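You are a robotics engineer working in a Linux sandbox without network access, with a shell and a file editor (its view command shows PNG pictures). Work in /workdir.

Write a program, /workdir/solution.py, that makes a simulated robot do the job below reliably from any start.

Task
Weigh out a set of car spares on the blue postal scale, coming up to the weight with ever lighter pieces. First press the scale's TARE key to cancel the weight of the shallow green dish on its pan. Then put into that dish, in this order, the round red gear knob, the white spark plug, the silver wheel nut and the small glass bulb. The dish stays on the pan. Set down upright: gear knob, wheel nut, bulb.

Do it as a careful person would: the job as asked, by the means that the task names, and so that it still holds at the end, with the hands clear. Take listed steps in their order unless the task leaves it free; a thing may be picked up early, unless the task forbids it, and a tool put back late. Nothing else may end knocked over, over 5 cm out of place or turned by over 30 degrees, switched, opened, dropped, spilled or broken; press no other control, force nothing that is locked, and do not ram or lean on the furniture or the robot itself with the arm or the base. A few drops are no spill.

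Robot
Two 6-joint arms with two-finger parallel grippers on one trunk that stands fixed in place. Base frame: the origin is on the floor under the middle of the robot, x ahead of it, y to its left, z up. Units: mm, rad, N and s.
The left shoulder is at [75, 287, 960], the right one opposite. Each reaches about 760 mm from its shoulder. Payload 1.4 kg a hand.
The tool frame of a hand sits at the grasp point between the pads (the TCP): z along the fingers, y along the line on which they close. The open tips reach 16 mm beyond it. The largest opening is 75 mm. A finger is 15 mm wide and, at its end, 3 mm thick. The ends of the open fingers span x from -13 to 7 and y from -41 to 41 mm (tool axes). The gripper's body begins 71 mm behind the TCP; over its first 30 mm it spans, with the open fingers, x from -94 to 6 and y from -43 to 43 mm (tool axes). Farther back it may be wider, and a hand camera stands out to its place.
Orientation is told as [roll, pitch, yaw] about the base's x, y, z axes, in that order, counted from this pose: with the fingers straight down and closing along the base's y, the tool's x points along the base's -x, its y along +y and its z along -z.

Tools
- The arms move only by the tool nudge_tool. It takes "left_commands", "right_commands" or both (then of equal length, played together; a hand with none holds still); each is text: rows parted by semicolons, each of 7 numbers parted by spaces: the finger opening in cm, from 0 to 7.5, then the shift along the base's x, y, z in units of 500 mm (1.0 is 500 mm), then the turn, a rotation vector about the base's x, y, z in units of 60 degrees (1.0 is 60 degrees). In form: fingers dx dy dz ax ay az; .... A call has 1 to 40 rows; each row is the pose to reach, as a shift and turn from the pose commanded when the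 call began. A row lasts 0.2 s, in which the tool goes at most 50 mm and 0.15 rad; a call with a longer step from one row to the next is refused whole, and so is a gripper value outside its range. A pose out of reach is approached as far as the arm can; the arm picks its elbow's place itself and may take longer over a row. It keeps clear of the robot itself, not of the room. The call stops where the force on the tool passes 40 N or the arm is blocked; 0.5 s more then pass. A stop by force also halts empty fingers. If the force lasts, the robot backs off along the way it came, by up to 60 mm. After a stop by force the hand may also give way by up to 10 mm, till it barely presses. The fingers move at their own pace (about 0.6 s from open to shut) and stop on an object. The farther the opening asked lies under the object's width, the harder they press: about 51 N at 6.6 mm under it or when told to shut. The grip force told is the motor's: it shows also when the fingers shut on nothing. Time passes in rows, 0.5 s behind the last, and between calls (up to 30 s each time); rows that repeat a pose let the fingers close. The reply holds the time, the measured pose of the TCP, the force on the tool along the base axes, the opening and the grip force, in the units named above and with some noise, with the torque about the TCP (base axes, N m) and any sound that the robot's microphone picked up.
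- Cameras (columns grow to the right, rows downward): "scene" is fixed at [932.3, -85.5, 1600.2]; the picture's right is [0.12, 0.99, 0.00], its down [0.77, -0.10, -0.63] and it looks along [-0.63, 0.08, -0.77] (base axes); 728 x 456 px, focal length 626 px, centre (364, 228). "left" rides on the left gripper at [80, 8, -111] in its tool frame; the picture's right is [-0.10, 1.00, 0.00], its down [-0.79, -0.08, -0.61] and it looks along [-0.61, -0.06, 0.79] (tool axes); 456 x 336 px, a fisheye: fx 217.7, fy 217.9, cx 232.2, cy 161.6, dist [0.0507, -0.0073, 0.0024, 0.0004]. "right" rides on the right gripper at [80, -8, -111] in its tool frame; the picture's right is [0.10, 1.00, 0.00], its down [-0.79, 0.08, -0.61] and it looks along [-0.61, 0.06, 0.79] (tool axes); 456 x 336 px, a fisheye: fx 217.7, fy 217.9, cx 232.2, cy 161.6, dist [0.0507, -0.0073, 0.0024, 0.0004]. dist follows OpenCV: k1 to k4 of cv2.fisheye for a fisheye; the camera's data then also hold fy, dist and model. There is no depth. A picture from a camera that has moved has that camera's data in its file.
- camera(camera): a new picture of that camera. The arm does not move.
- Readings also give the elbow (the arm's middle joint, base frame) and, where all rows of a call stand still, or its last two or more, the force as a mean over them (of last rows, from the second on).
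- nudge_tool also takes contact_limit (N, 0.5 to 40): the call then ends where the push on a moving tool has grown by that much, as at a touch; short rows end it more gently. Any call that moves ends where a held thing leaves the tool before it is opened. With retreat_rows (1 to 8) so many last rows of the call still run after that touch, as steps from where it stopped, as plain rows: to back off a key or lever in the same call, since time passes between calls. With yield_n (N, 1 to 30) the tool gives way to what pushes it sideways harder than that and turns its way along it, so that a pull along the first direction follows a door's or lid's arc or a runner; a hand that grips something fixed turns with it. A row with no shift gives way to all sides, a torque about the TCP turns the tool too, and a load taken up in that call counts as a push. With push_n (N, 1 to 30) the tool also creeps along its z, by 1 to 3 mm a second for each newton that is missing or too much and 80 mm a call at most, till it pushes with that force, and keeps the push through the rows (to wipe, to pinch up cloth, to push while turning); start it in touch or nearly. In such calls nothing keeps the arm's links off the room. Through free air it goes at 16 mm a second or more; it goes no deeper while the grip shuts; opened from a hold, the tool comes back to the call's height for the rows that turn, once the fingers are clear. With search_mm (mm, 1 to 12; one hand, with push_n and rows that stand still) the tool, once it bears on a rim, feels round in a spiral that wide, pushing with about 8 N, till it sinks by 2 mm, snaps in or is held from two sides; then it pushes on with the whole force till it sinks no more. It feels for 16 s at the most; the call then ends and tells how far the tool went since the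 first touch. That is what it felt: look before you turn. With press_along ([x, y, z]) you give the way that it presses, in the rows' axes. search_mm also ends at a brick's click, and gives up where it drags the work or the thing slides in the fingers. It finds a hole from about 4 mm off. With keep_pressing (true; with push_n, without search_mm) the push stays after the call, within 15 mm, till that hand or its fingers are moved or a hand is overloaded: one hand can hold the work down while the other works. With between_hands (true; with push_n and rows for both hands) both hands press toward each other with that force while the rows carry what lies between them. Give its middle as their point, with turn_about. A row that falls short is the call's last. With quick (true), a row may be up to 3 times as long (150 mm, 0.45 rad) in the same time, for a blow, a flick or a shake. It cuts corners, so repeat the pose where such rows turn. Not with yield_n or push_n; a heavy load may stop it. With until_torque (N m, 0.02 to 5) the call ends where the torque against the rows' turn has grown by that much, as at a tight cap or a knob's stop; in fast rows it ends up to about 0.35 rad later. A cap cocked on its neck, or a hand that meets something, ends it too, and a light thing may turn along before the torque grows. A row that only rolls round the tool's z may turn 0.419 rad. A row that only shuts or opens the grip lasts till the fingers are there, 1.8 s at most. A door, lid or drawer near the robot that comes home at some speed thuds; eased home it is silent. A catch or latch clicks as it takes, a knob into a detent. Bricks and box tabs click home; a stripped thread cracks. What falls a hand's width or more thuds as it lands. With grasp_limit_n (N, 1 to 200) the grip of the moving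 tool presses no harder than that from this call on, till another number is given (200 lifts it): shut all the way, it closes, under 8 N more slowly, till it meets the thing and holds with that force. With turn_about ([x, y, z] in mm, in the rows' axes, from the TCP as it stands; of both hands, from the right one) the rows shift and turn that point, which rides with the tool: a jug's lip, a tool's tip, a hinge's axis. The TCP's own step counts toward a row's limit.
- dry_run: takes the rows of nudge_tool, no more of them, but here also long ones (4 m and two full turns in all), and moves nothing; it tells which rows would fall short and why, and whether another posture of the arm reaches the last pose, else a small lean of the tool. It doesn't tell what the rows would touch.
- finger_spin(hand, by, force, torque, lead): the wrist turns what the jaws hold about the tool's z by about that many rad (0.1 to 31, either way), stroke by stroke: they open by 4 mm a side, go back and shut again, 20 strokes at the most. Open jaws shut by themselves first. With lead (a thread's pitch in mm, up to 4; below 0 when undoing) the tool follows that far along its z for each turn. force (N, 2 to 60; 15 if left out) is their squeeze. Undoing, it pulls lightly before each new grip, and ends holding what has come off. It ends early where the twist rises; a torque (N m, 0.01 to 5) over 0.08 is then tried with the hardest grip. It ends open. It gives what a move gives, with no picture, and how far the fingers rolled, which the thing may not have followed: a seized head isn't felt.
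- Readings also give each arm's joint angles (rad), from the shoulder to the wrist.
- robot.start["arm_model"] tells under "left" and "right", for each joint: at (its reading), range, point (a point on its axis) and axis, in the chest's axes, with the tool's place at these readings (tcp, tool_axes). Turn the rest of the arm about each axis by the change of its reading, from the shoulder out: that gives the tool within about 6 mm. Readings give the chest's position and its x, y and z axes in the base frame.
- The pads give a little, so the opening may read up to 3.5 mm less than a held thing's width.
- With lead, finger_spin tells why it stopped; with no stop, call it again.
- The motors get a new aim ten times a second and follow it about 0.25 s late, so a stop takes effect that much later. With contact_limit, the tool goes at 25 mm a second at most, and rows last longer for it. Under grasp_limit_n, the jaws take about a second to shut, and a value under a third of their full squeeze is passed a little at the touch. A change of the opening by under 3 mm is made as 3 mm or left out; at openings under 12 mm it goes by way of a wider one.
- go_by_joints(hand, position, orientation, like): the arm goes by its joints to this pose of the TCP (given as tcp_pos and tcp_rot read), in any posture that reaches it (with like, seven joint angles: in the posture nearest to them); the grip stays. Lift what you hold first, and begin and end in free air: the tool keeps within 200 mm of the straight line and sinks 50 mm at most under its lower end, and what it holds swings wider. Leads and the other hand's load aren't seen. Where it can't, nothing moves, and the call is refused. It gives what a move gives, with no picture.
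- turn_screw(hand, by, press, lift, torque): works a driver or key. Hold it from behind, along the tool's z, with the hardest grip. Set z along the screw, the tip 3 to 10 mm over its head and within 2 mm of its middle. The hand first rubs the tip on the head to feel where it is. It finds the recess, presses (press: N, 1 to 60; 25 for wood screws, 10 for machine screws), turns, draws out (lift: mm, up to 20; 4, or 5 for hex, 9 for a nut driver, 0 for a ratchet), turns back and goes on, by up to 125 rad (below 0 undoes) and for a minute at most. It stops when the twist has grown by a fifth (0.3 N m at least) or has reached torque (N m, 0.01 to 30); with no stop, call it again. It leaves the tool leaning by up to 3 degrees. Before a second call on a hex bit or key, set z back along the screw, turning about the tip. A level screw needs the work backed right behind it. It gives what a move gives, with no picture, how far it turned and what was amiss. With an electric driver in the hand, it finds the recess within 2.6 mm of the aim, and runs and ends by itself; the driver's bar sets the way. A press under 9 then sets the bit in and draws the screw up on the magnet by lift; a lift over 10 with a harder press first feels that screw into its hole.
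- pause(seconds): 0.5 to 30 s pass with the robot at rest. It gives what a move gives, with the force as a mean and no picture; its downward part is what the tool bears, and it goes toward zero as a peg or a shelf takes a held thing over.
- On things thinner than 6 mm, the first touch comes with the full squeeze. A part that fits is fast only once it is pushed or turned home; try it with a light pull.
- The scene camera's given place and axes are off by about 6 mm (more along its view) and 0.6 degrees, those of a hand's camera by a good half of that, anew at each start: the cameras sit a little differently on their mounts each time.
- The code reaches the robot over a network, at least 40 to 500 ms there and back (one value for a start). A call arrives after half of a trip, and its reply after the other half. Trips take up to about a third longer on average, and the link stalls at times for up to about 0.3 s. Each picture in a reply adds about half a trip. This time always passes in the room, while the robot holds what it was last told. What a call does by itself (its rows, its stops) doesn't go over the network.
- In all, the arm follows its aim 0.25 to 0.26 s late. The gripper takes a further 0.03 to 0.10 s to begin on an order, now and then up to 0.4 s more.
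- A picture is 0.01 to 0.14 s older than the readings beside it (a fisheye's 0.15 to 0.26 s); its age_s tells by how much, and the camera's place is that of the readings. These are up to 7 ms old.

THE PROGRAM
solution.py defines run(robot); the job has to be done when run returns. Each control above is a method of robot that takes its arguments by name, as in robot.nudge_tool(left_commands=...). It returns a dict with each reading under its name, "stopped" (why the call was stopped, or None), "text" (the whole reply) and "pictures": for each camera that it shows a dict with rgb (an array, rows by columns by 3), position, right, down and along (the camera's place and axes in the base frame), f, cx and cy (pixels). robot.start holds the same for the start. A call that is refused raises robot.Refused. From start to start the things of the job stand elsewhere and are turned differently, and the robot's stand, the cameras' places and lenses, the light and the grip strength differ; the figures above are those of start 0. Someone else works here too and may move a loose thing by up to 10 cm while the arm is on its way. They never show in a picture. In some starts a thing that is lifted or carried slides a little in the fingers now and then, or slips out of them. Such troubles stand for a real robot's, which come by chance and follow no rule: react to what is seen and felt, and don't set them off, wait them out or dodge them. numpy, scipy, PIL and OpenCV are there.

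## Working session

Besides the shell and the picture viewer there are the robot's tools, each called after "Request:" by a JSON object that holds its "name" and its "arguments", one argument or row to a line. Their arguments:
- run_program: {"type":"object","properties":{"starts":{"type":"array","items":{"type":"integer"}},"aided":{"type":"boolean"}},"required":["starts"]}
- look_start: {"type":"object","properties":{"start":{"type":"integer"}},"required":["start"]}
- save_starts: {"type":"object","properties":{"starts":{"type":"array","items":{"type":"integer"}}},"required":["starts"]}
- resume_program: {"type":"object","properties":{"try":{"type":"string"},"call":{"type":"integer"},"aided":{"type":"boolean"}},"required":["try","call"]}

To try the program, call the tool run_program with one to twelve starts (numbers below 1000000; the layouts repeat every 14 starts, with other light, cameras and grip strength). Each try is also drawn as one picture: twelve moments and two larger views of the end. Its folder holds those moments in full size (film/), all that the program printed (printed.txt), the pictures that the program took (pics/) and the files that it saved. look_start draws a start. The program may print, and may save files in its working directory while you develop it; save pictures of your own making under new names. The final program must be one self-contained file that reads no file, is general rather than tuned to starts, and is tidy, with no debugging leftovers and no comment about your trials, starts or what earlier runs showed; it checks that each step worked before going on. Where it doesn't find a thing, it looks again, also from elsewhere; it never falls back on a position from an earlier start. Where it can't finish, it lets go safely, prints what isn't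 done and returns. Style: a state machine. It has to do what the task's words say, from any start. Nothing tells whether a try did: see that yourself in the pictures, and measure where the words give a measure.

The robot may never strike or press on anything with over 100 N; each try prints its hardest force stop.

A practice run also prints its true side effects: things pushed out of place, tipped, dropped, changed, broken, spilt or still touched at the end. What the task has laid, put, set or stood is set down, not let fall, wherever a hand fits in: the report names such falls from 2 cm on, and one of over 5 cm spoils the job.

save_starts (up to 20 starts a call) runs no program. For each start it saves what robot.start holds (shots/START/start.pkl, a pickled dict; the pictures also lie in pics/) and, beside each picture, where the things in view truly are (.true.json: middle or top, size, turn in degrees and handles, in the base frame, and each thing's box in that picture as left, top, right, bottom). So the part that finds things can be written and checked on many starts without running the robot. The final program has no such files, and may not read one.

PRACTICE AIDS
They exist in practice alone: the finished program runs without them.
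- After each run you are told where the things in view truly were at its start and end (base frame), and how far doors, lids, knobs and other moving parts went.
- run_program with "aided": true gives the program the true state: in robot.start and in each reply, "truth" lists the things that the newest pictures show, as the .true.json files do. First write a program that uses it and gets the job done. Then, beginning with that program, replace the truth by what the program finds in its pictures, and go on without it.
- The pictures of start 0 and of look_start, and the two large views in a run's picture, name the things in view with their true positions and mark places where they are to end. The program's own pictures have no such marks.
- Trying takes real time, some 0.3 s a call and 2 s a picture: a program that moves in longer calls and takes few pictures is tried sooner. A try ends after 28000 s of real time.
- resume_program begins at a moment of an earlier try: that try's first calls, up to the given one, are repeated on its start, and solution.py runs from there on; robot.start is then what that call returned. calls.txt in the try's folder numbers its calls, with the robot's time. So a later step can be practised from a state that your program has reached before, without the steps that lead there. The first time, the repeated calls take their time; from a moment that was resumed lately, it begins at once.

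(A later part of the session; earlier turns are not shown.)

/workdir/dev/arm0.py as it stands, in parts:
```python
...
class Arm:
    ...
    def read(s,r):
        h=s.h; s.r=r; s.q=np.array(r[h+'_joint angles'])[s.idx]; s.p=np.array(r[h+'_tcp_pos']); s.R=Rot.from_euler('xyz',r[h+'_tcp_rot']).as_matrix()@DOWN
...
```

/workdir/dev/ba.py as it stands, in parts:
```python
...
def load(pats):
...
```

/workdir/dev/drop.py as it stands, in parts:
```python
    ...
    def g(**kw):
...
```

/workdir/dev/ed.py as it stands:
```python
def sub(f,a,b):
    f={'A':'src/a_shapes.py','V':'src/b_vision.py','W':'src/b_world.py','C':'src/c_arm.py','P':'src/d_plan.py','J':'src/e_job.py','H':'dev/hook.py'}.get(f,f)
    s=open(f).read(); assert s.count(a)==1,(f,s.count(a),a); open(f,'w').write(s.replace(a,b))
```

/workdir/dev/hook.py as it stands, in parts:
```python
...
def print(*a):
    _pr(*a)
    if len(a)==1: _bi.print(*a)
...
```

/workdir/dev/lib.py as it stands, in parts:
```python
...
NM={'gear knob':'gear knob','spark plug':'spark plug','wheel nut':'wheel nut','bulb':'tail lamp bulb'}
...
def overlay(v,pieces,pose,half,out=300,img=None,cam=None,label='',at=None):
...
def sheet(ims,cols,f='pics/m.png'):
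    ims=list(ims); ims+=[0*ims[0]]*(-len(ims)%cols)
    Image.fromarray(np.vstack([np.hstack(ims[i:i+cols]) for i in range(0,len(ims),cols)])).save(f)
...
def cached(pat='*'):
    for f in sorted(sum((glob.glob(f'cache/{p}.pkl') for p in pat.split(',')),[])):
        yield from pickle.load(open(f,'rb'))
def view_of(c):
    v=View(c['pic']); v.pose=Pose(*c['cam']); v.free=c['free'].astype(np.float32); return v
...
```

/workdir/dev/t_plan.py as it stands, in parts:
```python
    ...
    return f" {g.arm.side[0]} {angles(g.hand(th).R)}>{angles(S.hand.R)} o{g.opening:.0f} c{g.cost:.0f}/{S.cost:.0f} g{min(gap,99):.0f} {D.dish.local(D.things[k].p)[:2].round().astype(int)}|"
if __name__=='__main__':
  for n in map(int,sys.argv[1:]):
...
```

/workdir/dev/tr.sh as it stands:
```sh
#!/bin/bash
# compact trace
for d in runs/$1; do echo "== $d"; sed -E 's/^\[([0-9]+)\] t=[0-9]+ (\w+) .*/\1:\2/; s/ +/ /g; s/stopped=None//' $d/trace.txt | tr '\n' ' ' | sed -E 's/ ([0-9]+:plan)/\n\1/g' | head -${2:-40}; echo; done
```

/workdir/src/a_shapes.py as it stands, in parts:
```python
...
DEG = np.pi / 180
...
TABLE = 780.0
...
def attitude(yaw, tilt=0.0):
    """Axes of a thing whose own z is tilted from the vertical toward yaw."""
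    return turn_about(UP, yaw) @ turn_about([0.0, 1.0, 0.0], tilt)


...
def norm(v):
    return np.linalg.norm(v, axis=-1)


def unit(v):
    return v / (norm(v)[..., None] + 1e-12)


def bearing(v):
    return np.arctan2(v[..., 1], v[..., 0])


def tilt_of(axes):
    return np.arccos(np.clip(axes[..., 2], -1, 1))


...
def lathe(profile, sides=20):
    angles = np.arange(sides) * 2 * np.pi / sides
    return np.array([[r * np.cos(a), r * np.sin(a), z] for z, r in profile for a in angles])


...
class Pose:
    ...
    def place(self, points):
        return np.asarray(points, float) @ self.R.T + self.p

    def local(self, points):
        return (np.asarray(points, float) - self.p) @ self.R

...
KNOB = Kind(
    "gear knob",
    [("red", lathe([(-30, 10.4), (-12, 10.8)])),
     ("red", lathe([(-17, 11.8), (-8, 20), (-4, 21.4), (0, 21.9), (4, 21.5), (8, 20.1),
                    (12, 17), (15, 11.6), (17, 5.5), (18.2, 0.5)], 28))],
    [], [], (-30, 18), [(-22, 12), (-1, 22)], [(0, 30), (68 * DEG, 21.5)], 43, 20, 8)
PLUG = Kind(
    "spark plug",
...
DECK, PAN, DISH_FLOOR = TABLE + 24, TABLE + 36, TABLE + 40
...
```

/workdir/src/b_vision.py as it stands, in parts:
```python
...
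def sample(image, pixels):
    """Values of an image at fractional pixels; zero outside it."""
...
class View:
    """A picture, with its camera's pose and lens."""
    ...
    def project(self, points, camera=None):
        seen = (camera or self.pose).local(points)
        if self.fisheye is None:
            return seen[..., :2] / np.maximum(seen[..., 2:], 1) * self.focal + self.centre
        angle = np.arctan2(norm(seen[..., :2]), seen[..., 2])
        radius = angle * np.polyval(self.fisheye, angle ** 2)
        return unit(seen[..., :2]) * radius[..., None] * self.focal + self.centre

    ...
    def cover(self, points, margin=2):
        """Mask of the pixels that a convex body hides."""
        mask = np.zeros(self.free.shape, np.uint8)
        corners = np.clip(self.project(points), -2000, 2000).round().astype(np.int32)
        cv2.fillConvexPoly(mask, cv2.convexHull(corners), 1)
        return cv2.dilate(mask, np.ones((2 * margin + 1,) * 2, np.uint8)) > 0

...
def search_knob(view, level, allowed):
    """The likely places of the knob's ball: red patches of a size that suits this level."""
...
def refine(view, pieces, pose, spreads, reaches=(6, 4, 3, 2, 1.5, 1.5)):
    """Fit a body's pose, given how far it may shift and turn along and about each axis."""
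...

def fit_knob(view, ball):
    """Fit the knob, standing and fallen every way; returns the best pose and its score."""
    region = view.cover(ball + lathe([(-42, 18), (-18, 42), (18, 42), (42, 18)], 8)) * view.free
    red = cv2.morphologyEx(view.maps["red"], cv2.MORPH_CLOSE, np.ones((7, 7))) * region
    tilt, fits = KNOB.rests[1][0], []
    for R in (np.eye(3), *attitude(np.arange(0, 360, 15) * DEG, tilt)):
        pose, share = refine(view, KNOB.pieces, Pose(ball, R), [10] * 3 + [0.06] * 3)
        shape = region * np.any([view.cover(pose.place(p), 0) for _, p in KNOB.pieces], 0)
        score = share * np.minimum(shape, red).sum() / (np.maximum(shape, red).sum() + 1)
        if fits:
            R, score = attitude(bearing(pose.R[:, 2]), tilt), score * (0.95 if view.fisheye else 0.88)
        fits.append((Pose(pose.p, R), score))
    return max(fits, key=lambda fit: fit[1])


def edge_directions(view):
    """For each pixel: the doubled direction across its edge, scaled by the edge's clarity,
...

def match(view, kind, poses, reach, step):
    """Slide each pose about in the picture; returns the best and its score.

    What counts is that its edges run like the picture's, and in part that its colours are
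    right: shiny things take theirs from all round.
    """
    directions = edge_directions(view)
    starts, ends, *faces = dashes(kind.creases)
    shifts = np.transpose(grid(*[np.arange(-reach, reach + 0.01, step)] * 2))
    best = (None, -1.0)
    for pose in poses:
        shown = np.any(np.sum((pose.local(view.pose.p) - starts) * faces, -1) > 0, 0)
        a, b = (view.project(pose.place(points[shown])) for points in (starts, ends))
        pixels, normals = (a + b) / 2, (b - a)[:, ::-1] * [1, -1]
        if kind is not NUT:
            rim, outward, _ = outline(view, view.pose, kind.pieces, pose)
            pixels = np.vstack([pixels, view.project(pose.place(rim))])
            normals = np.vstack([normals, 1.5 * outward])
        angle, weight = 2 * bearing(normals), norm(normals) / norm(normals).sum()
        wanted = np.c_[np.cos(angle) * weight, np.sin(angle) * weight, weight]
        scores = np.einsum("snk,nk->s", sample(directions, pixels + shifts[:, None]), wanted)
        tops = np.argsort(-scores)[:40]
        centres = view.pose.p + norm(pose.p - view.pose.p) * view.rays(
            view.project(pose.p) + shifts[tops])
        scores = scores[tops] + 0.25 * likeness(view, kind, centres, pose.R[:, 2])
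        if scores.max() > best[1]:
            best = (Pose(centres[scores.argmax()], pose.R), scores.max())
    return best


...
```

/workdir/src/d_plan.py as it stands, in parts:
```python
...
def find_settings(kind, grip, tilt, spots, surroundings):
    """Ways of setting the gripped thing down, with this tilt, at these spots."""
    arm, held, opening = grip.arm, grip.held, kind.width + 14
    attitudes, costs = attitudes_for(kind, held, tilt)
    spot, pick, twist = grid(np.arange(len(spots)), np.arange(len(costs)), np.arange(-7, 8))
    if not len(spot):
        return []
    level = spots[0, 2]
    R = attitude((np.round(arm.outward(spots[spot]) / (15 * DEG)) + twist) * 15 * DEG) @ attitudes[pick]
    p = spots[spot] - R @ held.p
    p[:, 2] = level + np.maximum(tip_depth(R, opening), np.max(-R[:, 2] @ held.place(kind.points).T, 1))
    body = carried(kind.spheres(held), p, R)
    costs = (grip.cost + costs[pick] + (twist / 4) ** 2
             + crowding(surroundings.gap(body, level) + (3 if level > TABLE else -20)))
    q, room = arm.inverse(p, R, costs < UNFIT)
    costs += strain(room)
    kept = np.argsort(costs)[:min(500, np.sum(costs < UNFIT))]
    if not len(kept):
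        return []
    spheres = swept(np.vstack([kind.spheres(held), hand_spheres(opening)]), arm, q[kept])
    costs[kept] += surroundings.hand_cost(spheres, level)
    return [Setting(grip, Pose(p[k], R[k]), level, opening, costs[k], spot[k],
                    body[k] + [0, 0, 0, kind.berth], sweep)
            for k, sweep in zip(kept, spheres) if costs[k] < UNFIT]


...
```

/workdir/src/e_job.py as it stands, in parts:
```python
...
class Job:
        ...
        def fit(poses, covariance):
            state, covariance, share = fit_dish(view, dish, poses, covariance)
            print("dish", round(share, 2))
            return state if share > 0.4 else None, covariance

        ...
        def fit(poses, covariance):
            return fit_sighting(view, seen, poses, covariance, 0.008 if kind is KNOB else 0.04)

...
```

```bash
cd /workdir && dev/tr.sh '017*start13' 30 | cut -c1-420; dev/tr.sh '017*start0' 8 | cut -c1-300
```

```text
== runs/017_start13
0:survey fit 0.8 fit 0.66 fit 0.72 fit 0.56 1:tare dish 0.75 dish 0.8 dish 0.8 display 60  ['heard: click'] dish 0.87 display 34
15:plan  r h0 l22 o75 [ 393. -321. 810.]>h75 l22 c1/2 at [-33. -30. 30.] 15:approach fit 0.94 17:descend fit 0.93 miss  fit 0.87 miss [2.1 0. 1. ] fit 0.88 miss [1. 0.1 1.1] 24:close width 43.0 25:aim  r >h75 l22 c1/2 at [-33. -30. 30.] 25:carry carry: test drop at z 865 28:recover 29:survey fit 0.63 fit 0.65 fit 0.72 fit 0.59
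31:plan  r h-58 l-7 o75 [ 526. -252. 802.]>h0 l51 r26 c6/20 at [55. 20. 31.] 31:approach fit 0.88 33:descend fit 0.68 miss  fit 0.56
41:plan  r h-0 l30 o75 [ 523. -250. 810.]>h45 l30 c2/3 at [ 33. -20. 30.] 41:approach fit 0.69
43:plan  r h-62 l8 o75 [ 536. -254. 802.]>h30 l8 c1/17 at [ -90. -300. -18.] 43:approach fit 0.83 45:descend fit 0.71 miss  fit 0.59 miss [0.4 1.8 2.5] 53:close width 41.6 54:aim  r >h15 l8 c1/17 at [ -90. -300. -18.] 54:carry 56:set_down dish 0.8 dish 0.68 rest [6.6 0.5 1.7] 65:inspect fit 0.65 66:survey fit 0.7 fit 0.65 fit 0.72 fit 0.59
68:plan  r h60 l-15 o75 [ 455. -347. 802.]>h30 l51 r-26 c3/8 at [-33. -30. 30.] 68:approach fit 0.89 70:descend fit 0.81 miss  fit 0.72 miss [0.3 1.5 1.8] 75:close width 42.0 76:aim  r >h0 l51 r-26 c3/8 at [-55. -30. 30.] 76:carry 78:set_down dish 0.88 dish 0.63 rest [ 1.8 -0.5 2.1] 87:inspect fit 0.77 88:survey fit 0.73 fit 0.66 fit 0.72 fit 0.58
90:plan  r h1 l15 o75 [506. -76. 842.]>h-45 l15 c1/18 at [ -90. -240. -18.] 90:approach fit 0.91 92:descend fit 0.76 miss  fit 0.72 miss [1.1 1.8 3.6] 100:close width 41.3 101:aim  r >h-45 l14 c1/18 at [ -90. -240. -18.] 101:carry 104:set_down dish 0.11 set_down: the dish is not where it was 105:recover 106:survey fit 0.66 fit 0.72 fit 0.58 108:aim  r >h-45 l14 c1/18 at [ -90. -240. -18.] 108:carry 110:set_down dish 
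140:plan  l h-14 l23 r-14 o75 [509. -65. 842.]>h45 l20 r-2 c5/22 at [-90. 300. -18.] 140:approach dish 0.66
142:plan  r h16 l23 r-14 o75 [509. -65. 842.]>h-45 l27 c5/22 at [ -90. -240. -18.] 142:approach fit 0.81 145:descend fit 0.82 miss  fit 0.8 miss [0.5 1.4 1.5] 153:close width 42.3 154:aim  r >h-45 l27 c5/22 at [ -90. -240. -18.] 154:carry 157:set_down dish 0.0 set_down: the dish is not where it was 158:recover 159:survey fit 0.66 fit 0.73 fit 0.58 161:aim  r >h-45 l27 c5/22 at [ -90. -240. -18.] 161:carry 163:set_dow
194:plan  r h-72 l45 o46 [ 614. -368. 789.]>h45 l45 c15/17 at [44. 20. 9.] 194:approach fit 0.67 196:descend fit 0.67 miss  fit 0.62 miss [0.4 2. 0.8] 206:close width 14.7 207:aim  r >h45 l46 c15/19 at [44. 10. 9.] 207:carry carry: test drop at z 819 210:recover 211:survey fit 0.72 fit 0.66 fit 0.75 fit 0.59
213:plan  r h-1 l15 o75 [516. -75. 842.]>h45 l15 c1/17 at [ -90. -300. -18.] 213:approach fit 0.89 215:descend fit 0.8 miss  fit 0.79 miss [3.8 2.4 5.3] fit 0.81 miss [0. 0.3 1.6] 228:close width 42.7 229:aim  r >h60 l15 c1/18 at [ -90. -300. -18.] 229:carry 232:set_down dish 0.0 set_down: the dish is not where it was 233:recover 234:survey fit 0.66 fit 0.75 fit 0.58 236:aim  r >h60 l15 c1/18 at [ -90. -300. -18.] 23
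269:plan  r h-84 l38 r7 o37 [ 614. -366. 789.]>h60 l37 c27/29 at [44. 10. 9.] 269:approach fit 0.74 271:descend fit 0.75 miss  fit 0.65 miss [2.6 1.5 0.9] fit 0.66 miss [2.4 0.1 1. ] 288:close width 14.7 289:aim  r >h60 l38 c27/28 at [44. 10. 9.] 289:carry 291:set_down dish 0.81 dish 0.38 rest [ 1.1 0.3 -1.2] 304:inspect fit 0.66 305:survey fit 0.73 fit 0.65 fit 0.67 fit 0.58
307:plan  r h17 l15 o75 [520. -83. 842.]>h-30 l15 c0/17 at [ -90. -240. -18.] 307:approach fit 0.9 309:descend fit 0.79 miss  fit 0.75 miss [0.3 0.9 2.8] 315:close width 41.3 316:aim  r >h-30 l14 c0/17 at [ -90. -240. -18.] 316:carry 318:set_down dish 0.34 set_down: the dish is not where it was 319:recover 320:survey fit 0.65 fit 0.68 fit 0.58 322:aim  r >h-30 l14 c0/17 at [ -90. -240. -18.] 322:carry 324:set_down di
336:plan  r h-57 l-15 o75 [ 460. -277. 802.]>h75 l49 r14 c3/8 at [-44. -30. 31.] 336:approach fit 0.89 338:descend fit 0.8 miss  fit 0.83 miss [1.5 0.3 3.1] 344:close width 41.6 345:aim  r >h75 l49 r12 c3/8 at [-33. -30. 31.] 345:carry 347:set_down dish 0.55 dish 0.41 rest [-1.8 -1.8 1.4] 357:inspect fit 0.69 358:survey fit 0.77 fit 0.65 fit 0.69 fit 0.58
360:plan  l h-44 l30 o50 [540. 106. 789.]>h-75 l30 c3/4 at [-44. 30. 9.] 360:approach fit 0.49 362:descend fit 0.64 miss  fit 0.56 miss [1.4 4. 0.4] fit 0.6 miss [0.4 1.6 0.6] 376:close width 19.6 377:aim  l >h-75 l30 c3/5 at [-44. 30. 9.] 377:carry carry: test drop at z 854 380:recover 381:survey fit 0.76 fit 0.65 fit 0.69 fit None
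383:plan 383:seek fit None 385:survey fit 0.76 fit 0.65 fit 0.7 fit None
387:plan 387:seek fit None 389:survey fit 0.76 fit 0.67 fit 0.69 fit None
391:plan 391:seek fit None 393:survey fit 0.77 fit 0.66 fit 0.68 fit None
395:plan 395:seek fit None 397:survey fit 0.76 fit 0.65 fit 0.68 fit None
399:plan 399:seek fit None 401:survey fit 0.75 fit 0.65 fit 0.68 fit None
403:plan 403:seek fit None 405:survey fit 0.74 fit 0.66 fit 0.68 fit None
407:plan 407:seek fit None 409:survey fit 0.75 fit 0.65 fit 0.68 fit None
411:plan 411:seek fit None 413:survey fit 0.74 fit 0.65 fit 0.7 fit None
415:plan 415:seek fit None 417:survey fit 0.76 fit 0.66 fit 0.67 fit None
419:plan 419:seek fit None 421:survey fit 0.75 fit 0.66 fit 0.68 fit None
423:plan 423:seek Giving up: too many tries to find the wheel nut 423:finish Not done: wheel nut, bulb 
== runs/017_start0
0:survey fit 0.9 fit 0.7 fit 0.7 fit 0.57 1:tare dish 0.9 dish 0.75 dish 0.83 display 59 dish 0.94 display 34
15:plan  r h0 l30 o75 [ 451. -272. 810.]>h15 l30 c2/4 at [ 55. -10. 30.] 15:approach fit 0.91 17:descend fit 0.86 miss  fit 0.7 miss [1.1 1. 0.3] 24:close width 42.9 25:aim  r >h15 l30 c2/4 at [55. 0. 30.] 25:carry carry: test drop at z 865 28:recover 29:survey fit 0.64 fit 0.71 fit 0.7 fit 0.59
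31:plan  r h74 l30 o66 [ 575. -139. 802.]>h60 l30 c9/25 at [-90. 180. -18.] 31:approach fit 0.65 33:descend fit 0.54
37:plan  r h88 l30 r-7 o75 [ 574. -144. 802.]>h-75 l-34 r24 c4/11 at [55. 30. 30.] 37:approach fit 0.74
39:plan  r h68 l22 o66 [ 574. -145. 802.]>h-15 l23 c10/27 at [ -90. -240. -18.] 39:approach fit 0.71 41:descend fit 0.58 miss  descend: the right hand came down on something 45:recover 47:survey fit 0.65 fit 0.71 fit 0.69 fit 0.58
49:plan  r h73 l38 o66 [ 575. -139. 802.]>h-15 l38 c17/33 at [ -90. -240. -18.] 49:approach fit 0.58
51:plan  r h-77 l-15 r7 o75 [ 573. -148. 802.]>h60 l48 r2 c6/10 at [-44. -30. 31.] 51:approach fit 0.79
53:plan  r h86 l30 o75 [ 573. -152. 802.]>h0 l30 c4/20 at [ -90. -240. -18.] 53:approach fit 0.56
```

```bash
cd /workdir && export OMP_NUM_THREADS=1 && cat > dev/t2.py <<'E'
exec(open('dev/lib.py').read())
ims=[]
for c in cached('017_start0,017_start13'):
    t=c['T'].get('gear knob')
    if t and t['tilt']==103 and len(ims)<12 and c['n']%3==0:
        v=view_of(c); ims.append(overlay(v,None,Pose(np.array(t['centre']),np.eye(3)),70,260,label=f"{c['run']} {c['n']} {t['yaw']} {t['foot_top_z']}"))
sheet(ims,4)
E
python3 dev/t2.py
```

```text
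(no output)
```

View /workdir/pics/m.png

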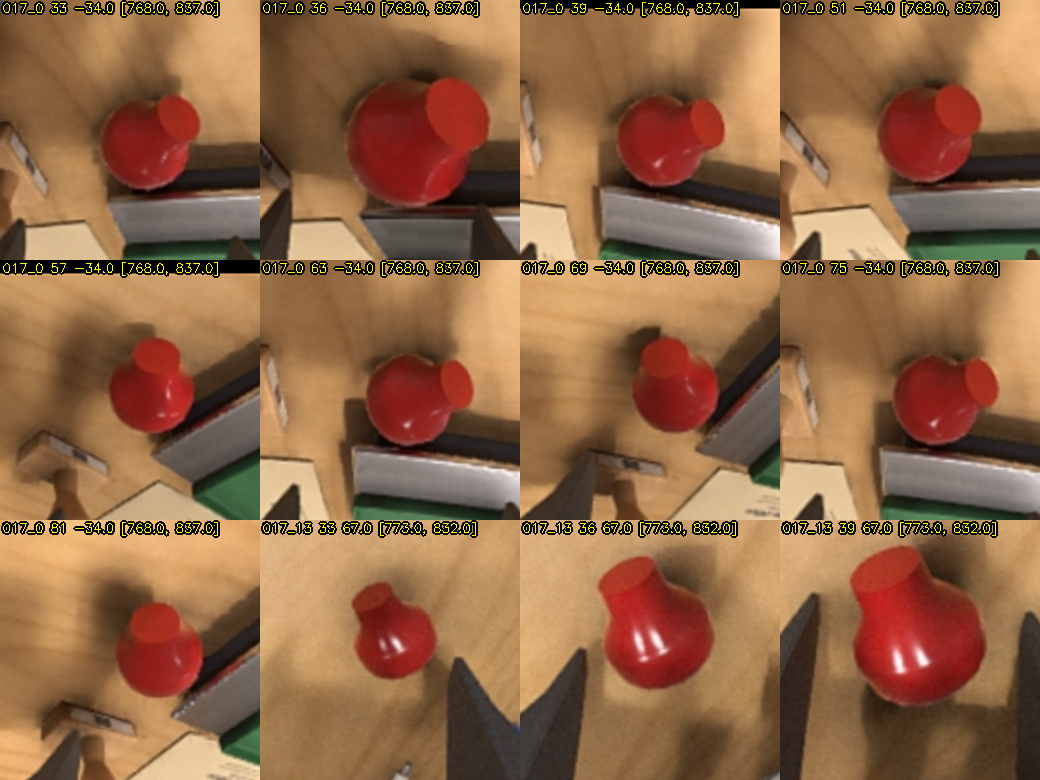

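```bash
cd /workdir && export OMP_NUM_THREADS=1 && cat > dev/t_knob.py <<'E'
exec(open('dev/lib.py').read())
def table(view, ball, tilts):
    region = view.cover(ball + lathe([(-42, 18), (-18, 42), (18, 42), (42, 18)], 8)) * view.free
    red = cv2.morphologyEx(view.maps["red"], cv2.MORPH_CLOSE, np.ones((7, 7))) * region
    D=edge_directions(view); out=[]
    rim=lathe([(-30,10.4)],36)
    for tilt in tilts:
        fits=[]
        for R in attitude(np.arange(0, 360 if 0<tilt<180 else 1, 15) * DEG, tilt*DEG):
            pose, share = refine(view, KNOB.pieces, Pose(ball, R), [10] * 3 + [0.06] * 3)
            shape = region * np.any([view.cover(pose.place(p), 0) for _, p in KNOB.pieces], 0)
            score = share * np.minimum(shape, red).sum() / (np.maximum(shape, red).sum() + 1)
            disc=np.nan
            if pose.local(view.pose.p)[2]<-30:
                a=view.project(pose.place(rim)); b=np.roll(a,1,0); px=(a+b)/2; n=unit((b-a)[:,::-1]*[1,-1]); ang=2*bearing(n)
                e=np.max([np.sum(sample(D,px+k*n)*np.c_[np.cos(ang),np.sin(ang),1+0*ang],1) for k in(-.7,0,.7)],0)
                near=np.argsort(norm(px-view.project(pose.p)))[:14]
                disc=e[near].mean()
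            fits.append((score,disc,bearing(pose.R[:,2])/DEG,tilt_of(pose.R[:,2])/DEG))
        out.append(max(fits))
    return out
if __name__=='__main__':
  k=0
  for c in cached(sys.argv[1]):
    t=c['T'].get('gear knob')
    if not t or c['kind']!='gear knob' or c['st'] not in('approach','descend','inspect') or t['tilt']>170: continue
    k+=1
    if k%int(sys.argv[2]): continue
    v=view_of(c); p=np.array(t['centre']); g=search_knob(v,TABLE if p[2]<820 else DISH_FLOOR,lambda q:norm(q-p)<60)
    if not g: continue
    t0=time.time(); o=table(v,g[0].p,[0,68,103,140,180])
    print(c['run'],c['n'],c['st'][:3],'t',t['tilt'],' | '.join('%.2f %s y%.0f t%.0f'%(s,'d%.2f'%d if d==d else '-',y,tt) for s,d,y,tt in o))
  print(time.time()-t0)
E
python3 dev/t_knob.py 017_start0,017_start13,017_start9,015_start13 2; python3 dev/t_knob.py '016*' 3
```

```text
015_13 18 des t 0 0.91 - y21 t2 | 0.66 d0.26 y-1 t70 | 0.72 d0.18 y5 t100 | 0.74 d0.06 y-24 t136 | 0.46 d0.23 y33 t178
015_13 28 des t 0 0.84 - y24 t3 | 0.59 d0.38 y6 t76 | 0.48 d0.15 y-28 t103 | 0.45 - y-174 t131 | 0.35 d0.35 y-179 t175
017_0 17 app t 0 0.90 - y19 t1 | 0.81 - y178 t70 | 0.86 d-0.02 y-0 t104 | 0.84 d0.03 y-12 t139 | 0.58 d0.02 y-1 t177
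017_0 24 des t 0 0.70 - y7 t4 | 0.48 d0.28 y7 t67 | 0.44 d0.21 y2 t99 | 0.38 - y-172 t140 | 0.31 d0.01 y-2 t174
017_0 36 des t 103 0.36 - y-128 t7 | 0.57 - y-121 t67 | 0.79 d0.57 y49 t103 | 0.55 d0.02 y73 t140 | 0.34 d0.06 y86 t168
017_0 41 app t 103 0.55 - y-49 t9 | 0.73 d-0.10 y42 t78 | 0.82 d0.46 y48 t101 | 0.56 d0.08 y76 t142 | 0.41 d-0.06 y160 t172
017_0 51 app t 103 0.55 - y-62 t10 | 0.60 - y-90 t66 | 0.78 d0.57 y49 t104 | 0.59 d0.10 y59 t141 | 0.46 d-0.03 y54 t167
017_0 55 app t 103 0.42 - y-72 t10 | 0.58 d0.70 y22 t69 | 0.79 d0.57 y50 t104 | 0.56 d-0.01 y91 t137 | 0.34 d0.21 y9 t174
017_0 59 app t 103 0.57 - y-123 t13 | 0.59 d0.07 y35 t79 | 0.85 d0.55 y50 t106 | 0.56 d0.01 y102 t141 | 0.50 d-0.14 y97 t173
017_0 63 app t 103 0.51 - y-108 t13 | 0.64 - y12 t64 | 0.87 d0.59 y51 t107 | 0.55 d0.07 y118 t142 | 0.52 d-0.09 y118 t169
017_0 67 app t 103 0.46 - y-99 t11 | 0.65 - y12 t65 | 0.87 d0.56 y50 t105 | 0.55 d0.07 y119 t138 | 0.46 d-0.10 y131 t172
017_0 71 app t 103 0.52 - y-89 t12 | 0.76 - y15 t63 | 0.88 d0.51 y52 t106 | 0.58 d-0.07 y69 t139 | 0.52 d-0.07 y68 t177
017_0 75 app t 103 0.48 - y-88 t13 | 0.67 - y27 t74 | 0.88 d0.56 y54 t107 | 0.59 d0.00 y65 t139 | 0.48 d-0.12 y127 t174
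017_0 79 app t 103 0.40 - y-35 t11 | 0.60 - y-11 t57 | 0.86 d0.52 y52 t105 | 0.57 d0.11 y93 t141 | 0.48 d-0.10 y102 t175
017_13 17 app t 0 0.93 - y40 t2 | 0.94 - y-169 t67 | 0.92 d0.06 y3 t112 | 0.96 d0.14 y36 t145 | 0.66 d-0.06 y51 t177
017_13 22 des t 0 0.85 - y12 t3 | 0.57 d0.36 y7 t73 | 0.47 - y-174 t120 | 0.46 - y-175 t133 | 0.44 d0.07 y-171 t172
017_13 33 app t 103 0.67 - y2 t6 | 0.89 - y-21 t65 | 0.92 d0.40 y-25 t102 | 0.68 d-0.17 y-18 t138 | 0.52 d-0.12 y-155 t177
017_13 39 des t 103 0.58 - y56 t8 | 0.61 - y-18 t71 | 0.83 d0.55 y-24 t104 | 0.51 d-0.12 y-29 t134 | 0.41 d0.21 y-126 t173
017_13 45 app t 103 0.62 - y47 t5 | 0.88 - y-13 t63 | 0.94 d0.37 y-26 t99 | 0.64 d-0.24 y-30 t139 | 0.62 d-0.09 y-37 t172
017_13 53 des t 103 0.47 - y98 t8 | 0.62 d-0.06 y-18 t76 | 0.79 d0.50 y-26 t103 | 0.54 d0.15 y-33 t137 | 0.30 d0.19 y-175 t172
017_13 70 app t 103 0.44 - y2 t3 | 0.93 - y38 t69 | 0.93 d0.40 y44 t102 | 0.90 d-0.06 y47 t121 | 0.47 d-0.12 y-86 t177
017_13 75 des t 103 0.40 - y13 t14 | 0.70 - y38 t71 | 0.91 d0.51 y43 t101 | 0.52 d-0.04 y121 t146 | 0.44 d0.15 y14 t174
017_13 92 app t 68 0.50 - y-38 t12 | 0.94 - y-17 t64 | 0.70 d0.00 y-8 t99 | 0.47 d0.09 y51 t140 | 0.37 d0.10 y71 t174
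017_13 100 des t 68 0.66 - y-121 t6 | 0.77 d0.60 y-16 t69 | 0.61 d0.07 y-9 t94 | 0.61 d0.08 y-22 t140 | 0.38 d0.32 y46 t166
017_13 142 app t 68 0.72 - y72 t15 | 0.84 d-0.36 y-22 t77 | 0.78 d0.01 y-19 t95 | 0.68 d0.27 y-63 t139 | 0.52 d0.02 y-10 t176
017_13 148 des t 68 0.76 - y-3 t5 | 0.87 d0.68 y-5 t65 | 0.54 d0.04 y-1 t96 | 0.59 d0.00 y36 t134 | 0.39 d0.32 y93 t175
017_13 192 ins t 68 0.73 - y-10 t7 | 0.83 d0.61 y-7 t64 | 0.55 d0.13 y-1 t97 | 0.56 d0.08 y38 t135 | 0.38 d0.36 y53 t175
017_13 218 des t 68 0.72 - y-87 t8 | 0.84 d0.65 y-8 t65 | 0.51 d0.06 y-7 t101 | 0.58 d-0.00 y24 t138 | 0.37 d0.37 y-26 t178
017_13 228 des t 68 0.75 - y107 t4 | 0.85 d0.66 y-6 t66 | 0.54 d0.05 y-5 t99 | 0.67 d0.03 y23 t134 | 0.43 d-0.01 y38 t177
017_13 309 app t 68 0.54 - y-35 t18 | 0.93 - y-7 t64 | 0.66 d-0.07 y3 t100 | 0.50 d-0.09 y64 t137 | 0.39 d0.05 y112 t175
017_13 315 des t 68 0.54 - y-67 t15 | 0.79 d0.59 y-8 t65 | 0.60 d-0.01 y11 t98 | 0.55 d0.07 y12 t143 | 0.34 d0.03 y112 t173
017_13 338 app t 68 0.40 - y-85 t2 | 0.93 - y-42 t68 | 0.85 d-0.28 y-41 t97 | 0.59 d0.07 y-41 t124 | 0.46 d0.09 y88 t177
017_13 344 des t 68 0.34 - y-29 t4 | 0.87 - y-41 t70 | 0.71 d-0.12 y-42 t90 | 0.43 d0.20 y-112 t150 | 0.32 d0.11 y145 t177
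017_9 17 app t 0 0.94 - y41 t1 | 0.93 - y-111 t59 | 0.72 - y-161 t81 | 0.92 d0.15 y72 t147 | 0.70 d-0.05 y30 t174
017_9 24 des t 0 0.90 - y131 t0 | 0.61 - y-149 t70 | 0.72 d0.13 y31 t100 | 0.68 d0.12 y32 t143 | 0.46 d0.34 y43 t177
017_9 36 des t 68 0.37 - y-143 t2 | 0.93 - y-70 t66 | 0.86 d-0.19 y-66 t94 | 0.45 d0.11 y14 t148 | 0.35 d-0.02 y113 t174
017_9 55 ins t 0 0.76 - y12 t2 | 0.47 d0.08 y79 t64 | 0.44 d0.04 y121 t107 | 0.43 - y-97 t141 | 0.36 d0.39 y-102 t175
1.2356553077697754
016_0 23 des t 0 0.68 - y7 t3 | 0.52 d0.28 y2 t63 | 0.48 d0.02 y30 t104 | 0.38 - y-174 t138 | 0.32 d0.12 y-170 t176
016_1 17 app t 0 0.90 - y-10 t0 | 0.77 d0.28 y12 t78 | 0.82 d-0.02 y13 t93 | 0.78 d0.27 y15 t138 | 0.48 d0.37 y38 t176
016_1 27 des t 0 0.68 - y14 t4 | 0.45 d0.06 y22 t58 | 0.40 - y-118 t97 | 0.41 d0.35 y29 t143 | 0.31 d0.10 y-126 t178
016_12 23 des t 0 0.89 - y-29 t2 | 0.80 - y150 t68 | 0.79 d-0.13 y-38 t111 | 0.78 d0.03 y-8 t141 | 0.48 d0.09 y-50 t176
016_14 18 app t 0 0.90 - y14 t1 | 0.80 - y152 t68 | 0.87 d0.17 y2 t101 | 0.78 d0.05 y-27 t141 | 0.57 d0.24 y80 t177
016_14 38 ins t 0 0.86 - y20 t1 | 0.53 d0.02 y23 t66 | 0.63 d0.04 y51 t109 | 0.61 d0.29 y17 t143 | 0.42 d0.43 y62 t179
016_2 20 des t 0 0.93 - y26 t3 | 0.82 - y-178 t73 | 0.83 d-0.05 y2 t108 | 0.82 d-0.01 y-28 t141 | 0.51 d0.11 y62 t178
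016_4 17 app t 0 0.92 - y54 t1 | 0.85 - y179 t71 | 0.87 d0.03 y2 t102 | 0.84 d0.04 y32 t139 | 0.56 d0.06 y-27 t177
016_4 37 ins t 0 0.86 - y-7 t1 | 0.57 d0.10 y12 t63 | 0.59 d0.17 y-15 t108 | 0.59 d0.05 y50 t130 | 0.40 d0.44 y-178 t176
016_7 22 des t 0 0.84 - y-4 t2 | 0.61 d0.16 y26 t71 | 0.60 d0.03 y21 t99 | 0.73 d-0.04 y-14 t135 | 0.44 d0.01 y75 t174
016_7 107 app t 0 0.85 - y-69 t5 | 0.80 - y178 t76 | 0.86 d0.12 y-2 t109 | 0.72 d0.17 y9 t139 | 0.56 d0.19 y125 t174
016_8 24 des t 0 0.89 - y-46 t2 | 0.57 d0.26 y-47 t71 | 0.48 - y133 t108 | 0.41 - y132 t133 | 0.38 d0.15 y-58 t174
016_8 48 ins t 0 0.80 - y148 t1 | 0.60 d0.34 y-18 t76 | 0.51 d0.18 y15 t108 | 0.40 - y165 t134 | 0.38 d0.03 y-109 t178
1.1743500232696533
```

```bash
cd /workdir && export OMP_NUM_THREADS=1 && cat dev/slips.py; for d in runs/01[4-6]*; do echo $d $(grep -E '^rest' $d/trace.txt | sed -E 's/.* (-?[0-9.]+) *\]/\1/'); done; cat > dev/t3.py <<'E'
exec(open('dev/lib.py').read())
rows={}
for c in cached('01[2-6]*'):
    if c['st']=='set_down' and NM[c['kind']] in c['T']:
        t=c['T'][NM[c['kind']]]
        rows.setdefault(c['kind'],{}).setdefault(c['run'],[]).append(f"{t['tilt']}/{c['width']:.1f}")
for k,v in rows.items(): print(k,'; '.join(r[2:]+' '+x[-1] for r,x in v.items()))
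E
python3 dev/t3.py
```

```text
exec(open('dev/lib.py').read())
for run in sorted(sum((glob.glob('runs/'+a) for a in sys.argv[1:]),[])):
    if not os.path.exists(run+'/log.pkl'): continue
    log=[l for l in pickle.load(open(run+'/log.pkl','rb')) if l[0] in('nudge_tool','camera','pause')]
    for i,(n,kw,r) in enumerate(log):
        if n=='nudge_tool' and r['stopped'] and 'left the tool' in r['stopped']:
            print(run,i+1,r['stopped'][:30])
            for n,kw,r in log[i-3:i+2]:
                if n!='nudge_tool': continue
                s='left' if 'left_commands' in kw else 'right'; print('   ',f"t={r['t']:.1f}",kw[s+'_commands'].count(';')+1,'rows',np.array(r[s+'_tcp_pos']),'w',r[s+'_gripper_width'],r[s+'_gripper_force'])
runs/014_start3 4.5 5.3 2.1 4.7
runs/014_start5 -1.5 5.8 4.8 5.4
runs/015_start10 4.4 3.
runs/015_start11 6.5 2.2 3.5 5.
runs/015_start13 9.1 4.9 -0.1
runs/015_start14
runs/015_start6 3.2 8.3 0.6 4.
runs/015_start7 -0.7 0.7
runs/015_start8 7.7
runs/015_start9 4.6 7.4 2. 2.6
runs/016_start0 0.6 0.4 7.4 1.9
runs/016_start1 1. -0.9 -1. 2.7
runs/016_start12 2.5 1.8 4.9 2.
runs/016_start14 2.5 3.6 -0.9 8.7
runs/016_start2 -0.4 2.4 1. -1.4
runs/016_start4 3.1 -2.4 -0.1 1.
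runs/016_start7 1.4 2.2 1.1 2.4 3.6
runs/016_start8 0.9 0.9 1. 0.1
gear knob 2_1 0/43.1; 2_2 2/42.6; 2_3 2/42.9; 4_3 1/42.6; 4_5 2/43.1; 5_10 5/42.8; 5_11 8/42.5; 5_13 1/43.0; 5_6 2/42.9; 5_7 2/43.0; 5_8 2/42.9; 5_9 1/42.9; 6_0 1/42.9; 6_1 1/42.8; 6_12 3/43.0; 6_14 1/43.0; 6_2 8/42.9; 6_4 2/43.0; 6_7 1/42.8; 6_8 2/42.9
spark plug 2_1 1/14.6; 2_2 1/14.5; 2_3 4/14.5; 4_3 2/14.5; 4_5 4/14.6; 5_10 1/14.4; 5_11 90/17.3; 5_13 1/14.7; 5_6 3/14.5; 5_7 1/14.6; 5_9 2/14.5; 6_0 2/14.6; 6_1 2/14.6; 6_12 1/14.5; 6_14 2/14.3; 6_2 2/14.5; 6_4 2/14.6; 6_7 1/14.6; 6_8 2/14.5
wheel nut 2_1 1/19.5; 2_2 2/19.4; 4_3 0/19.4; 4_5 1/19.6; 5_11 0/19.4; 5_13 1/19.6; 5_6 1/19.5; 5_9 1/19.5; 6_0 4/19.4; 6_1 2/19.5; 6_12 9/19.4; 6_14 1/19.6; 6_2 9/19.4; 6_4 3/19.4; 6_7 10/19.6; 6_8 2/19.5
bulb 2_1 1/17.4; 4_3 0/17.7; 4_5 3/17.6; 5_11 1/17.7; 5_6 1/17.5; 5_9 4/17.6; 6_0 3/17.6; 6_1 3/17.7; 6_12 3/17.8; 6_14 4/17.5; 6_2 1/17.7; 6_4 2/17.8; 6_7 9/17.6; 6_8 1/17.8
```

```bash
cd /workdir && export OMP_NUM_THREADS=1 && cat > dev/t4.py <<'E'
exec(open('dev/lib.py').read())
import re,collections
C=collections.Counter()
for run in sorted(glob.glob('runs/01[2-7]*')):
    if not os.path.exists(run+'/log.pkl'): continue
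    for n,kw,r in pickle.load(open(run+'/log.pkl','rb')):
        if n=='nudge_tool':
            for l in r['text'].split('\n'):
                if not re.match(r'(t:|left_|right_|chest)',l): C[re.sub(r'-?[\d.]+','#',l)[:260]]+=1
for l,n in C.most_common(): print(n,l)
E
python3 dev/t4.py; python3 dev/slips.py '01[2-7]*'
```

```text
1847 right joints allow a turn about the tool's z of: [#, #]
1182 left joints allow a turn about the tool's z of: [#, #]
30 heard: click
26 stops so far: #, the hardest at # N
4 stopped in row # (right hand): the held thing left the tool; the commanded pose is now the measured one
1 stopped in row # (right hand): the force on the tool passed its limit at # N (the readings are from after the stop); the commanded pose is now the measured one
1 heard: thud, thud, thud, thud
1 left hand out of reach, approached as far as the arm can: row # (row #: the arm can't take that pose from this posture; short by # mm and # rad)
1 heard: thud
1 right hand out of reach, approached as far as the arm can: row # (row #: the arm would meet the robot's body; short by # mm and # rad)
runs/014_start5 52 stopped in row 5 (right hand):
    t=84.6 2 rows [ 526.8 -272.7  800.1] w 45.1 0.1
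    t=88.4 3 rows [ 526.4 -272.8  800.1] w 14.6 17.1
    t=90.9 5 rows [ 527.8 -272.8  821.2] w 0.0 0.1
    t=92.3 3 rows [ 527.8 -272.8  821.3] w 14.0 0.1
runs/015_start11 57 stopped in row 5 (right hand):
    t=95.2 3 rows [ 613.8 -198.1  793.1] w 14.6 15.9
    t=96.9 5 rows [ 611.7 -200.3  809.7] w 14.6 16.4
    t=99.0 19 rows [ 612.4 -140.5  827.3] w 0.0 0.0
    t=100.4 3 rows [ 612.4 -140.4  827.3] w 13.9 0.1
runs/015_start14 25 stopped in row 6 (right hand):
    t=55.6 3 rows [ 454.  -281.3  806.9] w 43.0 17.5
    t=57.3 4 rows [ 453.7 -280.5  826.9] w 43.0 16.9
    t=60.6 15 rows [ 543.7 -181.   856.9] w 6.6 0.1
    t=62.4 3 rows [ 543.8 -181.8  856.8] w 21.0 0.0
runs/017_start5 56 stopped in row 9 (right hand):
    t=131.6 29 rows [ 334.4 -320.1 1016.6] w 33.9 16.6
    t=142.2 4 rows [ 327.7 -319.7 1036.4] w 33.9 15.8
    t=145.5 29 rows [ 441.7 -262.5 1009.8] w 7.8 0.1
    t=147.1 5 rows [ 436.4 -263.5 1039. ] w 0.0 0.1
```

```bash
cd /workdir && export OMP_NUM_THREADS=1 && cp -r src src_v017 && cat > dev/e1.py <<'E'
exec(open('dev/ed.py').read())
sub('A','''    [], [], (-30, 18), [(-22, 12), (-1, 22)], [(0, 30), (68 * DEG, 21.5)], 43, 20, 8)''',
'''    [], [], (-30, 18), [(-22, 12), (-1, 22)],
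    [(0, 30), (68 * DEG, 21.5), (103 * DEG, 21.5), (145 * DEG, 19.5)], 43, 20, 8)''')
sub('V','''def fit_knob(view, ball):
    """Fit the knob, standing and fallen every way; returns the best pose and its score."""
    region = view.cover(ball + lathe([(-42, 18), (-18, 42), (18, 42), (42, 18)], 8)) * view.free
    red = cv2.morphologyEx(view.maps["red"], cv2.MORPH_CLOSE, np.ones((7, 7))) * region
    tilt, fits = KNOB.rests[1][0], []
    for R in (np.eye(3), *attitude(np.arange(0, 360, 15) * DEG, tilt)):
        pose, share = refine(view, KNOB.pieces, Pose(ball, R), [10] * 3 + [0.06] * 3)
        shape = region * np.any([view.cover(pose.place(p), 0) for _, p in KNOB.pieces], 0)
        score = share * np.minimum(shape, red).sum() / (np.maximum(shape, red).sum() + 1)
        if fits:
            R, score = attitude(bearing(pose.R[:, 2]), tilt), score * (0.95 if view.fisheye else 0.88)
        fits.append((Pose(pose.p, R), score))
    return max(fits, key=lambda fit: fit[1])


''','')
sub('V','''def match(view, kind, poses, reach, step):''','''def edge_score(directions, pixels, normals):
    """How well the picture's edges at these pixels run across the normals, weighted by length."""
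    angle, weight = 2 * bearing(normals), norm(normals) / norm(normals).sum()
    wanted = np.c_[np.cos(angle) * weight, np.sin(angle) * weight, weight]
    return np.einsum("...nk,nk->...", sample(directions, pixels), wanted)


def foot_score(view, directions, knob):
    """Above zero if the knob's foot shows against its ball as it would in this pose, else below."""
    if knob.local(view.pose.p)[2] > KNOB.ends[0]:
        return 0.0
    rim = view.project(knob.place(lathe([(KNOB.ends[0], 10.4)], 36)))
    normals = unit((np.roll(rim, 1, 0) - np.roll(rim, -1, 0))[:, ::-1] * [1, -1])
    inner = np.argsort(norm(rim - view.project(knob.p)))[:14]
    return max(edge_score(directions, (rim + shift * normals)[inner], normals[inner])
               for shift in (-1, 0, 1)) - 0.2


def fit_knob(view, ball):
    """Fit the knob, standing and fallen every way; returns the best pose and its score."""
    region = view.cover(ball + lathe([(-42, 18), (-18, 42), (18, 42), (42, 18)], 8)) * view.free
    red = cv2.morphologyEx(view.maps["red"], cv2.MORPH_CLOSE, np.ones((7, 7))) * region
    directions, fits = edge_directions(view), []
    for tilt, _ in KNOB.rests:
        for R in attitude(np.arange(0, 360 if tilt else 1, 15) * DEG, tilt):
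            pose, share = refine(view, KNOB.pieces, Pose(ball, R), [10] * 3 + [0.06] * 3)
            shape = region * np.any([view.cover(pose.place(p), 0) for _, p in KNOB.pieces], 0)
            score = (share * np.minimum(shape, red).sum() / (np.maximum(shape, red).sum() + 1)
                     + 0.3 * foot_score(view, directions, pose))
            if tilt:
                R = attitude(bearing(pose.R[:, 2]), tilt)
                score *= 0.95 if view.fisheye else 0.88
            fits.append((Pose(pose.p, R), score))
    return max(fits, key=lambda fit: fit[1])


def match(view, kind, poses, reach, step):''')
sub('V','''        angle, weight = 2 * bearing(normals), norm(normals) / norm(normals).sum()
        wanted = np.c_[np.cos(angle) * weight, np.sin(angle) * weight, weight]
        scores = np.einsum("snk,nk->s", sample(directions, pixels + shifts[:, None]), wanted)
''','''        scores = edge_score(directions, pixels + shifts[:, None], normals)
''')
sub('P','level = spots[0, 2]','level = round(spots[0, 2])')
E
python3 dev/e1.py && cat > dev/t_knob.py <<'E'
"""knob class in every picture (hand and scene) of aided runs"""
exec(open('dev/lib.py').read())
import collections
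C=collections.Counter()
def one(v,t,lab):
    p=np.array(t['centre']); g=search_knob(v,TABLE if p[2]<820 else DISH_FLOOR,lambda q:norm(q-p)<60)
    if not g: C[lab[-1],t['tilt'],'none']+=1; return
    P,s=fit_knob(v,g[0].p); got=round(tilt_of(P.R[:,2])/DEG); C[lab[-1],t['tilt'],got]+=1
    if got!=t['tilt']: print(lab,t['tilt'],got,round(s,2))
if sys.argv[1]=='hand':
  for c in cached(sys.argv[2]):
    t=c['T'].get('gear knob')
    if t and c['kind']=='gear knob' and c['st'] in('approach','descend','inspect') and t['tilt'] in(0,68,103): one(view_of(c),t,(c['run'],c['n'],c['st']))
else:
  for run in sorted(glob.glob('runs/'+sys.argv[2])):
    log=[l for l in pickle.load(open(run+'/log.pkl','rb')) if l[0] in('nudge_tool','camera','pause')]; seen=collections.Counter()
    for n,(nm,kw,r) in enumerate(log,1):
        if nm=='camera' and kw['camera']=='scene':
            t={t['name']:t for t in r['truth']}.get('gear knob')
            if t and t['tilt'] in(0,68,103) and t['centre'][2]<846:
                seen[tuple(t['centre'])]+=1
                if seen[tuple(t['centre'])] in(1,4): one(View(r['pictures']['scene']),t,(run,n,'scene'))
print(sorted(C.items(),key=str))
E
(python3 dev/t_knob.py hand '01[5-7]*' > /tmp/a.txt &  python3 dev/t_knob.py scene '01[5-7]*' > /tmp/b.txt; wait); cat /tmp/a.txt /tmp/b.txt
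```

```text
('015_6', 19, 'approach') 0 145 0.86
('015_8', 17, 'approach') 0 68 0.81
('016_8', 19, 'approach') 0 68 0.83
('017_6', 72, 'inspect') 0 68 0.91
[(('approach', 0, 'none'), 1), (('approach', 0, 0), 33), (('approach', 0, 145), 1), (('approach', 0, 68), 2), (('approach', 103, 103), 23), (('approach', 68, 68), 7), (('descend', 0, 0), 61), (('descend', 103, 103), 8), (('descend', 68, 68), 13), (('inspect', 0, 0), 19), (('inspect', 0, 68), 1), (('inspect', 103, 103), 1), (('inspect', 68, 68), 5)]
('runs/016_start14', 137, 'scene') 0 145 0.73
('runs/016_start7', 37, 'scene') 0 145 0.76
('runs/016_start7', 137, 'scene') 0 145 0.74
('runs/017_start13', 140, 'scene') 68 145 0.75
('runs/017_start13', 194, 'scene') 68 145 0.72
('runs/017_start6', 161, 'scene') 0 145 0.68
[(('scene', 0, 0), 49), (('scene', 0, 145), 4), (('scene', 103, 103), 3), (('scene', 68, 'none'), 3), (('scene', 68, 145), 2), (('scene', 68, 68), 5)]
```

```bash
cd /workdir && export OMP_NUM_THREADS=1 && cat > dev/t_knob2.py <<'E'
"""raw class scores"""
exec(open('dev/lib.py').read())
def table(view, ball):
    region = view.cover(ball + lathe([(-42, 18), (-18, 42), (18, 42), (42, 18)], 8)) * view.free
    red = cv2.morphologyEx(view.maps["red"], cv2.MORPH_CLOSE, np.ones((7, 7))) * region
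    directions, fits = edge_directions(view), []
    for tilt, _ in KNOB.rests:
        for R in attitude(np.arange(0, 360 if tilt else 1, 15) * DEG, tilt):
            pose, share = refine(view, KNOB.pieces, Pose(ball, R), [10] * 3 + [0.06] * 3)
            shape = region * np.any([view.cover(pose.place(p), 0) for _, p in KNOB.pieces], 0)
            fits.append((round(tilt/DEG),share, np.minimum(shape, red).sum() / (np.maximum(shape, red).sum() + 1),foot_score(view, directions, pose),(tilt_of(pose.R[:,2])-tilt)/DEG))
    return np.array(fits)
out=[]
def one(v,t,lab):
    p=np.array(t['centre']); g=search_knob(v,TABLE if p[2]<820 else DISH_FLOOR,lambda q:norm(q-p)<60)
    if g: out.append((lab,t['tilt'],table(v,g[0].p)))
if sys.argv[1]=='hand':
  for c in cached(sys.argv[2]):
    t=c['T'].get('gear knob')
    if t and c['kind']=='gear knob' and c['st'] in('approach','descend','inspect') and t['tilt'] in(0,68,103): one(view_of(c),t,(c['run'],c['n'],c['st']))
else:
  for run in sorted(glob.glob('runs/'+sys.argv[2])):
    log=[l for l in pickle.load(open(run+'/log.pkl','rb')) if l[0] in('nudge_tool','camera','pause')]; import collections; seen=collections.Counter()
    for n,(nm,kw,r) in enumerate(log,1):
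        if nm=='camera' and kw['camera']=='scene':
            t={t['name']:t for t in r['truth']}.get('gear knob')
            if t and t['tilt'] in(0,68,103) and t['centre'][2]<846:
                seen[tuple(t['centre'])]+=1
                if seen[tuple(t['centre'])]<6: one(View(r['pictures']['scene']),t,(run,n,'scene'))
pickle.dump(out,open(f'/tmp/knob_{sys.argv[1]}.pkl','wb'))
E
(python3 dev/t_knob2.py hand '01[2-7]*' &  python3 dev/t_knob2.py scene '01[5-7]*'; wait); cat > dev/t5.py <<'E'
import pickle,numpy as np
for w,base,wt in((0,0,0),(0.3,0.2,0),(0.3,0.35,0),(0.3,0.45,0),(0.3,0.35,0.005),(0.3,0.35,0.01)):
  print(w,base,wt)
  for f in('hand','scene'):
    D=pickle.load(open(f'/tmp/knob_{f}.pkl','rb')); M={}
    for lab,t,T in D:
        s=T[:,1]*T[:,2]+w*np.where(T[:,3]!=0,T[:,3]+0.2-base,0)-wt*np.abs(T[:,4]); b={c:s[T[:,0]==c].max() for c in(0,68,103,145)}
        for c in b:
            if c!=t: M.setdefault((t,c),[]).append(b[t]-b[c])
    print('  ',f,' '.join(f"{t}>{c}:{np.sort(v)[0]:.2f},{np.sort(v)[2]:.2f}" for (t,c),v in sorted(M.items())))
E
python3 dev/t5.py
```

```text
0 0 0
   hand 0>68:-0.09,-0.07 0>103:-0.07,-0.02 0>145:-0.09,-0.05 68>0:-0.02,0.08 68>103:0.01,0.07 68>145:0.14,0.19 103>0:0.07,0.09 103>68:0.01,0.06 103>145:0.06,0.17
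   scene 0>68:-0.13,-0.09 0>103:-0.05,-0.04 0>145:-0.09,-0.08 68>0:0.11,0.21 68>103:0.06,0.09 68>145:-0.01,-0.00 103>0:0.36,0.51 103>68:0.02,0.08 103>145:-0.00,0.01
0.3 0.2 0
   hand 0>68:-0.09,-0.07 0>103:0.01,0.02 0>145:-0.08,-0.02 68>0:0.10,0.19 68>103:0.07,0.19 68>145:0.12,0.34 103>0:0.13,0.18 103>68:0.06,0.11 103>145:0.21,0.28
   scene 0>68:-0.13,-0.11 0>103:-0.05,-0.04 0>145:-0.13,-0.12 68>0:0.11,0.21 68>103:0.12,0.16 68>145:-0.05,-0.01 103>0:0.36,0.51 103>68:0.02,0.08 103>145:0.07,0.13
0.3 0.35 0
   hand 0>68:-0.09,-0.07 0>103:0.06,0.07 0>145:-0.04,0.03 68>0:0.06,0.15 68>103:0.11,0.18 68>145:0.12,0.34 103>0:0.09,0.13 103>68:0.01,0.07 103>145:0.21,0.28
   scene 0>68:-0.13,-0.09 0>103:-0.02,-0.01 0>145:-0.09,-0.07 68>0:0.11,0.21 68>103:0.12,0.18 68>145:-0.01,0.04 103>0:0.36,0.51 103>68:0.02,0.08 103>145:0.11,0.18
0.3 0.45 0
   hand 0>68:-0.09,-0.07 0>103:0.09,0.10 0>145:-0.01,0.06 68>0:0.03,0.12 68>103:0.14,0.18 68>145:0.12,0.34 103>0:0.06,0.10 103>68:-0.02,0.04 103>145:0.21,0.28
   scene 0>68:-0.13,-0.09 0>103:-0.02,0.02 0>145:-0.06,-0.04 68>0:0.11,0.21 68>103:0.12,0.19 68>145:0.02,0.07 103>0:0.36,0.51 103>68:0.02,0.08 103>145:0.14,0.21
0.3 0.35 0.005
   hand 0>68:-0.10,-0.08 0>103:0.06,0.10 0>145:-0.04,0.02 68>0:0.11,0.17 68>103:0.17,0.18 68>145:0.07,0.36 103>0:0.12,0.20 103>68:0.01,0.08 103>145:0.28,0.29
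   scene 0>68:-0.14,-0.09 0>103:-0.01,-0.01 0>145:-0.09,-0.07 68>0:0.12,0.22 68>103:0.16,0.20 68>145:-0.00,0.03 103>0:0.39,0.52 103>68:0.07,0.14 103>145:0.12,0.23
0.3 0.35 0.01
   hand 0>68:-0.12,-0.09 0>103:0.06,0.11 0>145:-0.05,0.00 68>0:0.16,0.19 68>103:0.17,0.23 68>145:0.03,0.38 103>0:0.14,0.24 103>68:0.01,0.10 103>145:0.28,0.29
   scene 0>68:-0.15,-0.09 0>103:-0.02,-0.02 0>145:-0.10,-0.08 68>0:0.13,0.23 68>103:0.15,0.21 68>145:0.01,0.03 103>0:0.41,0.52 103>68:0.12,0.20 103>145:0.12,0.24
```

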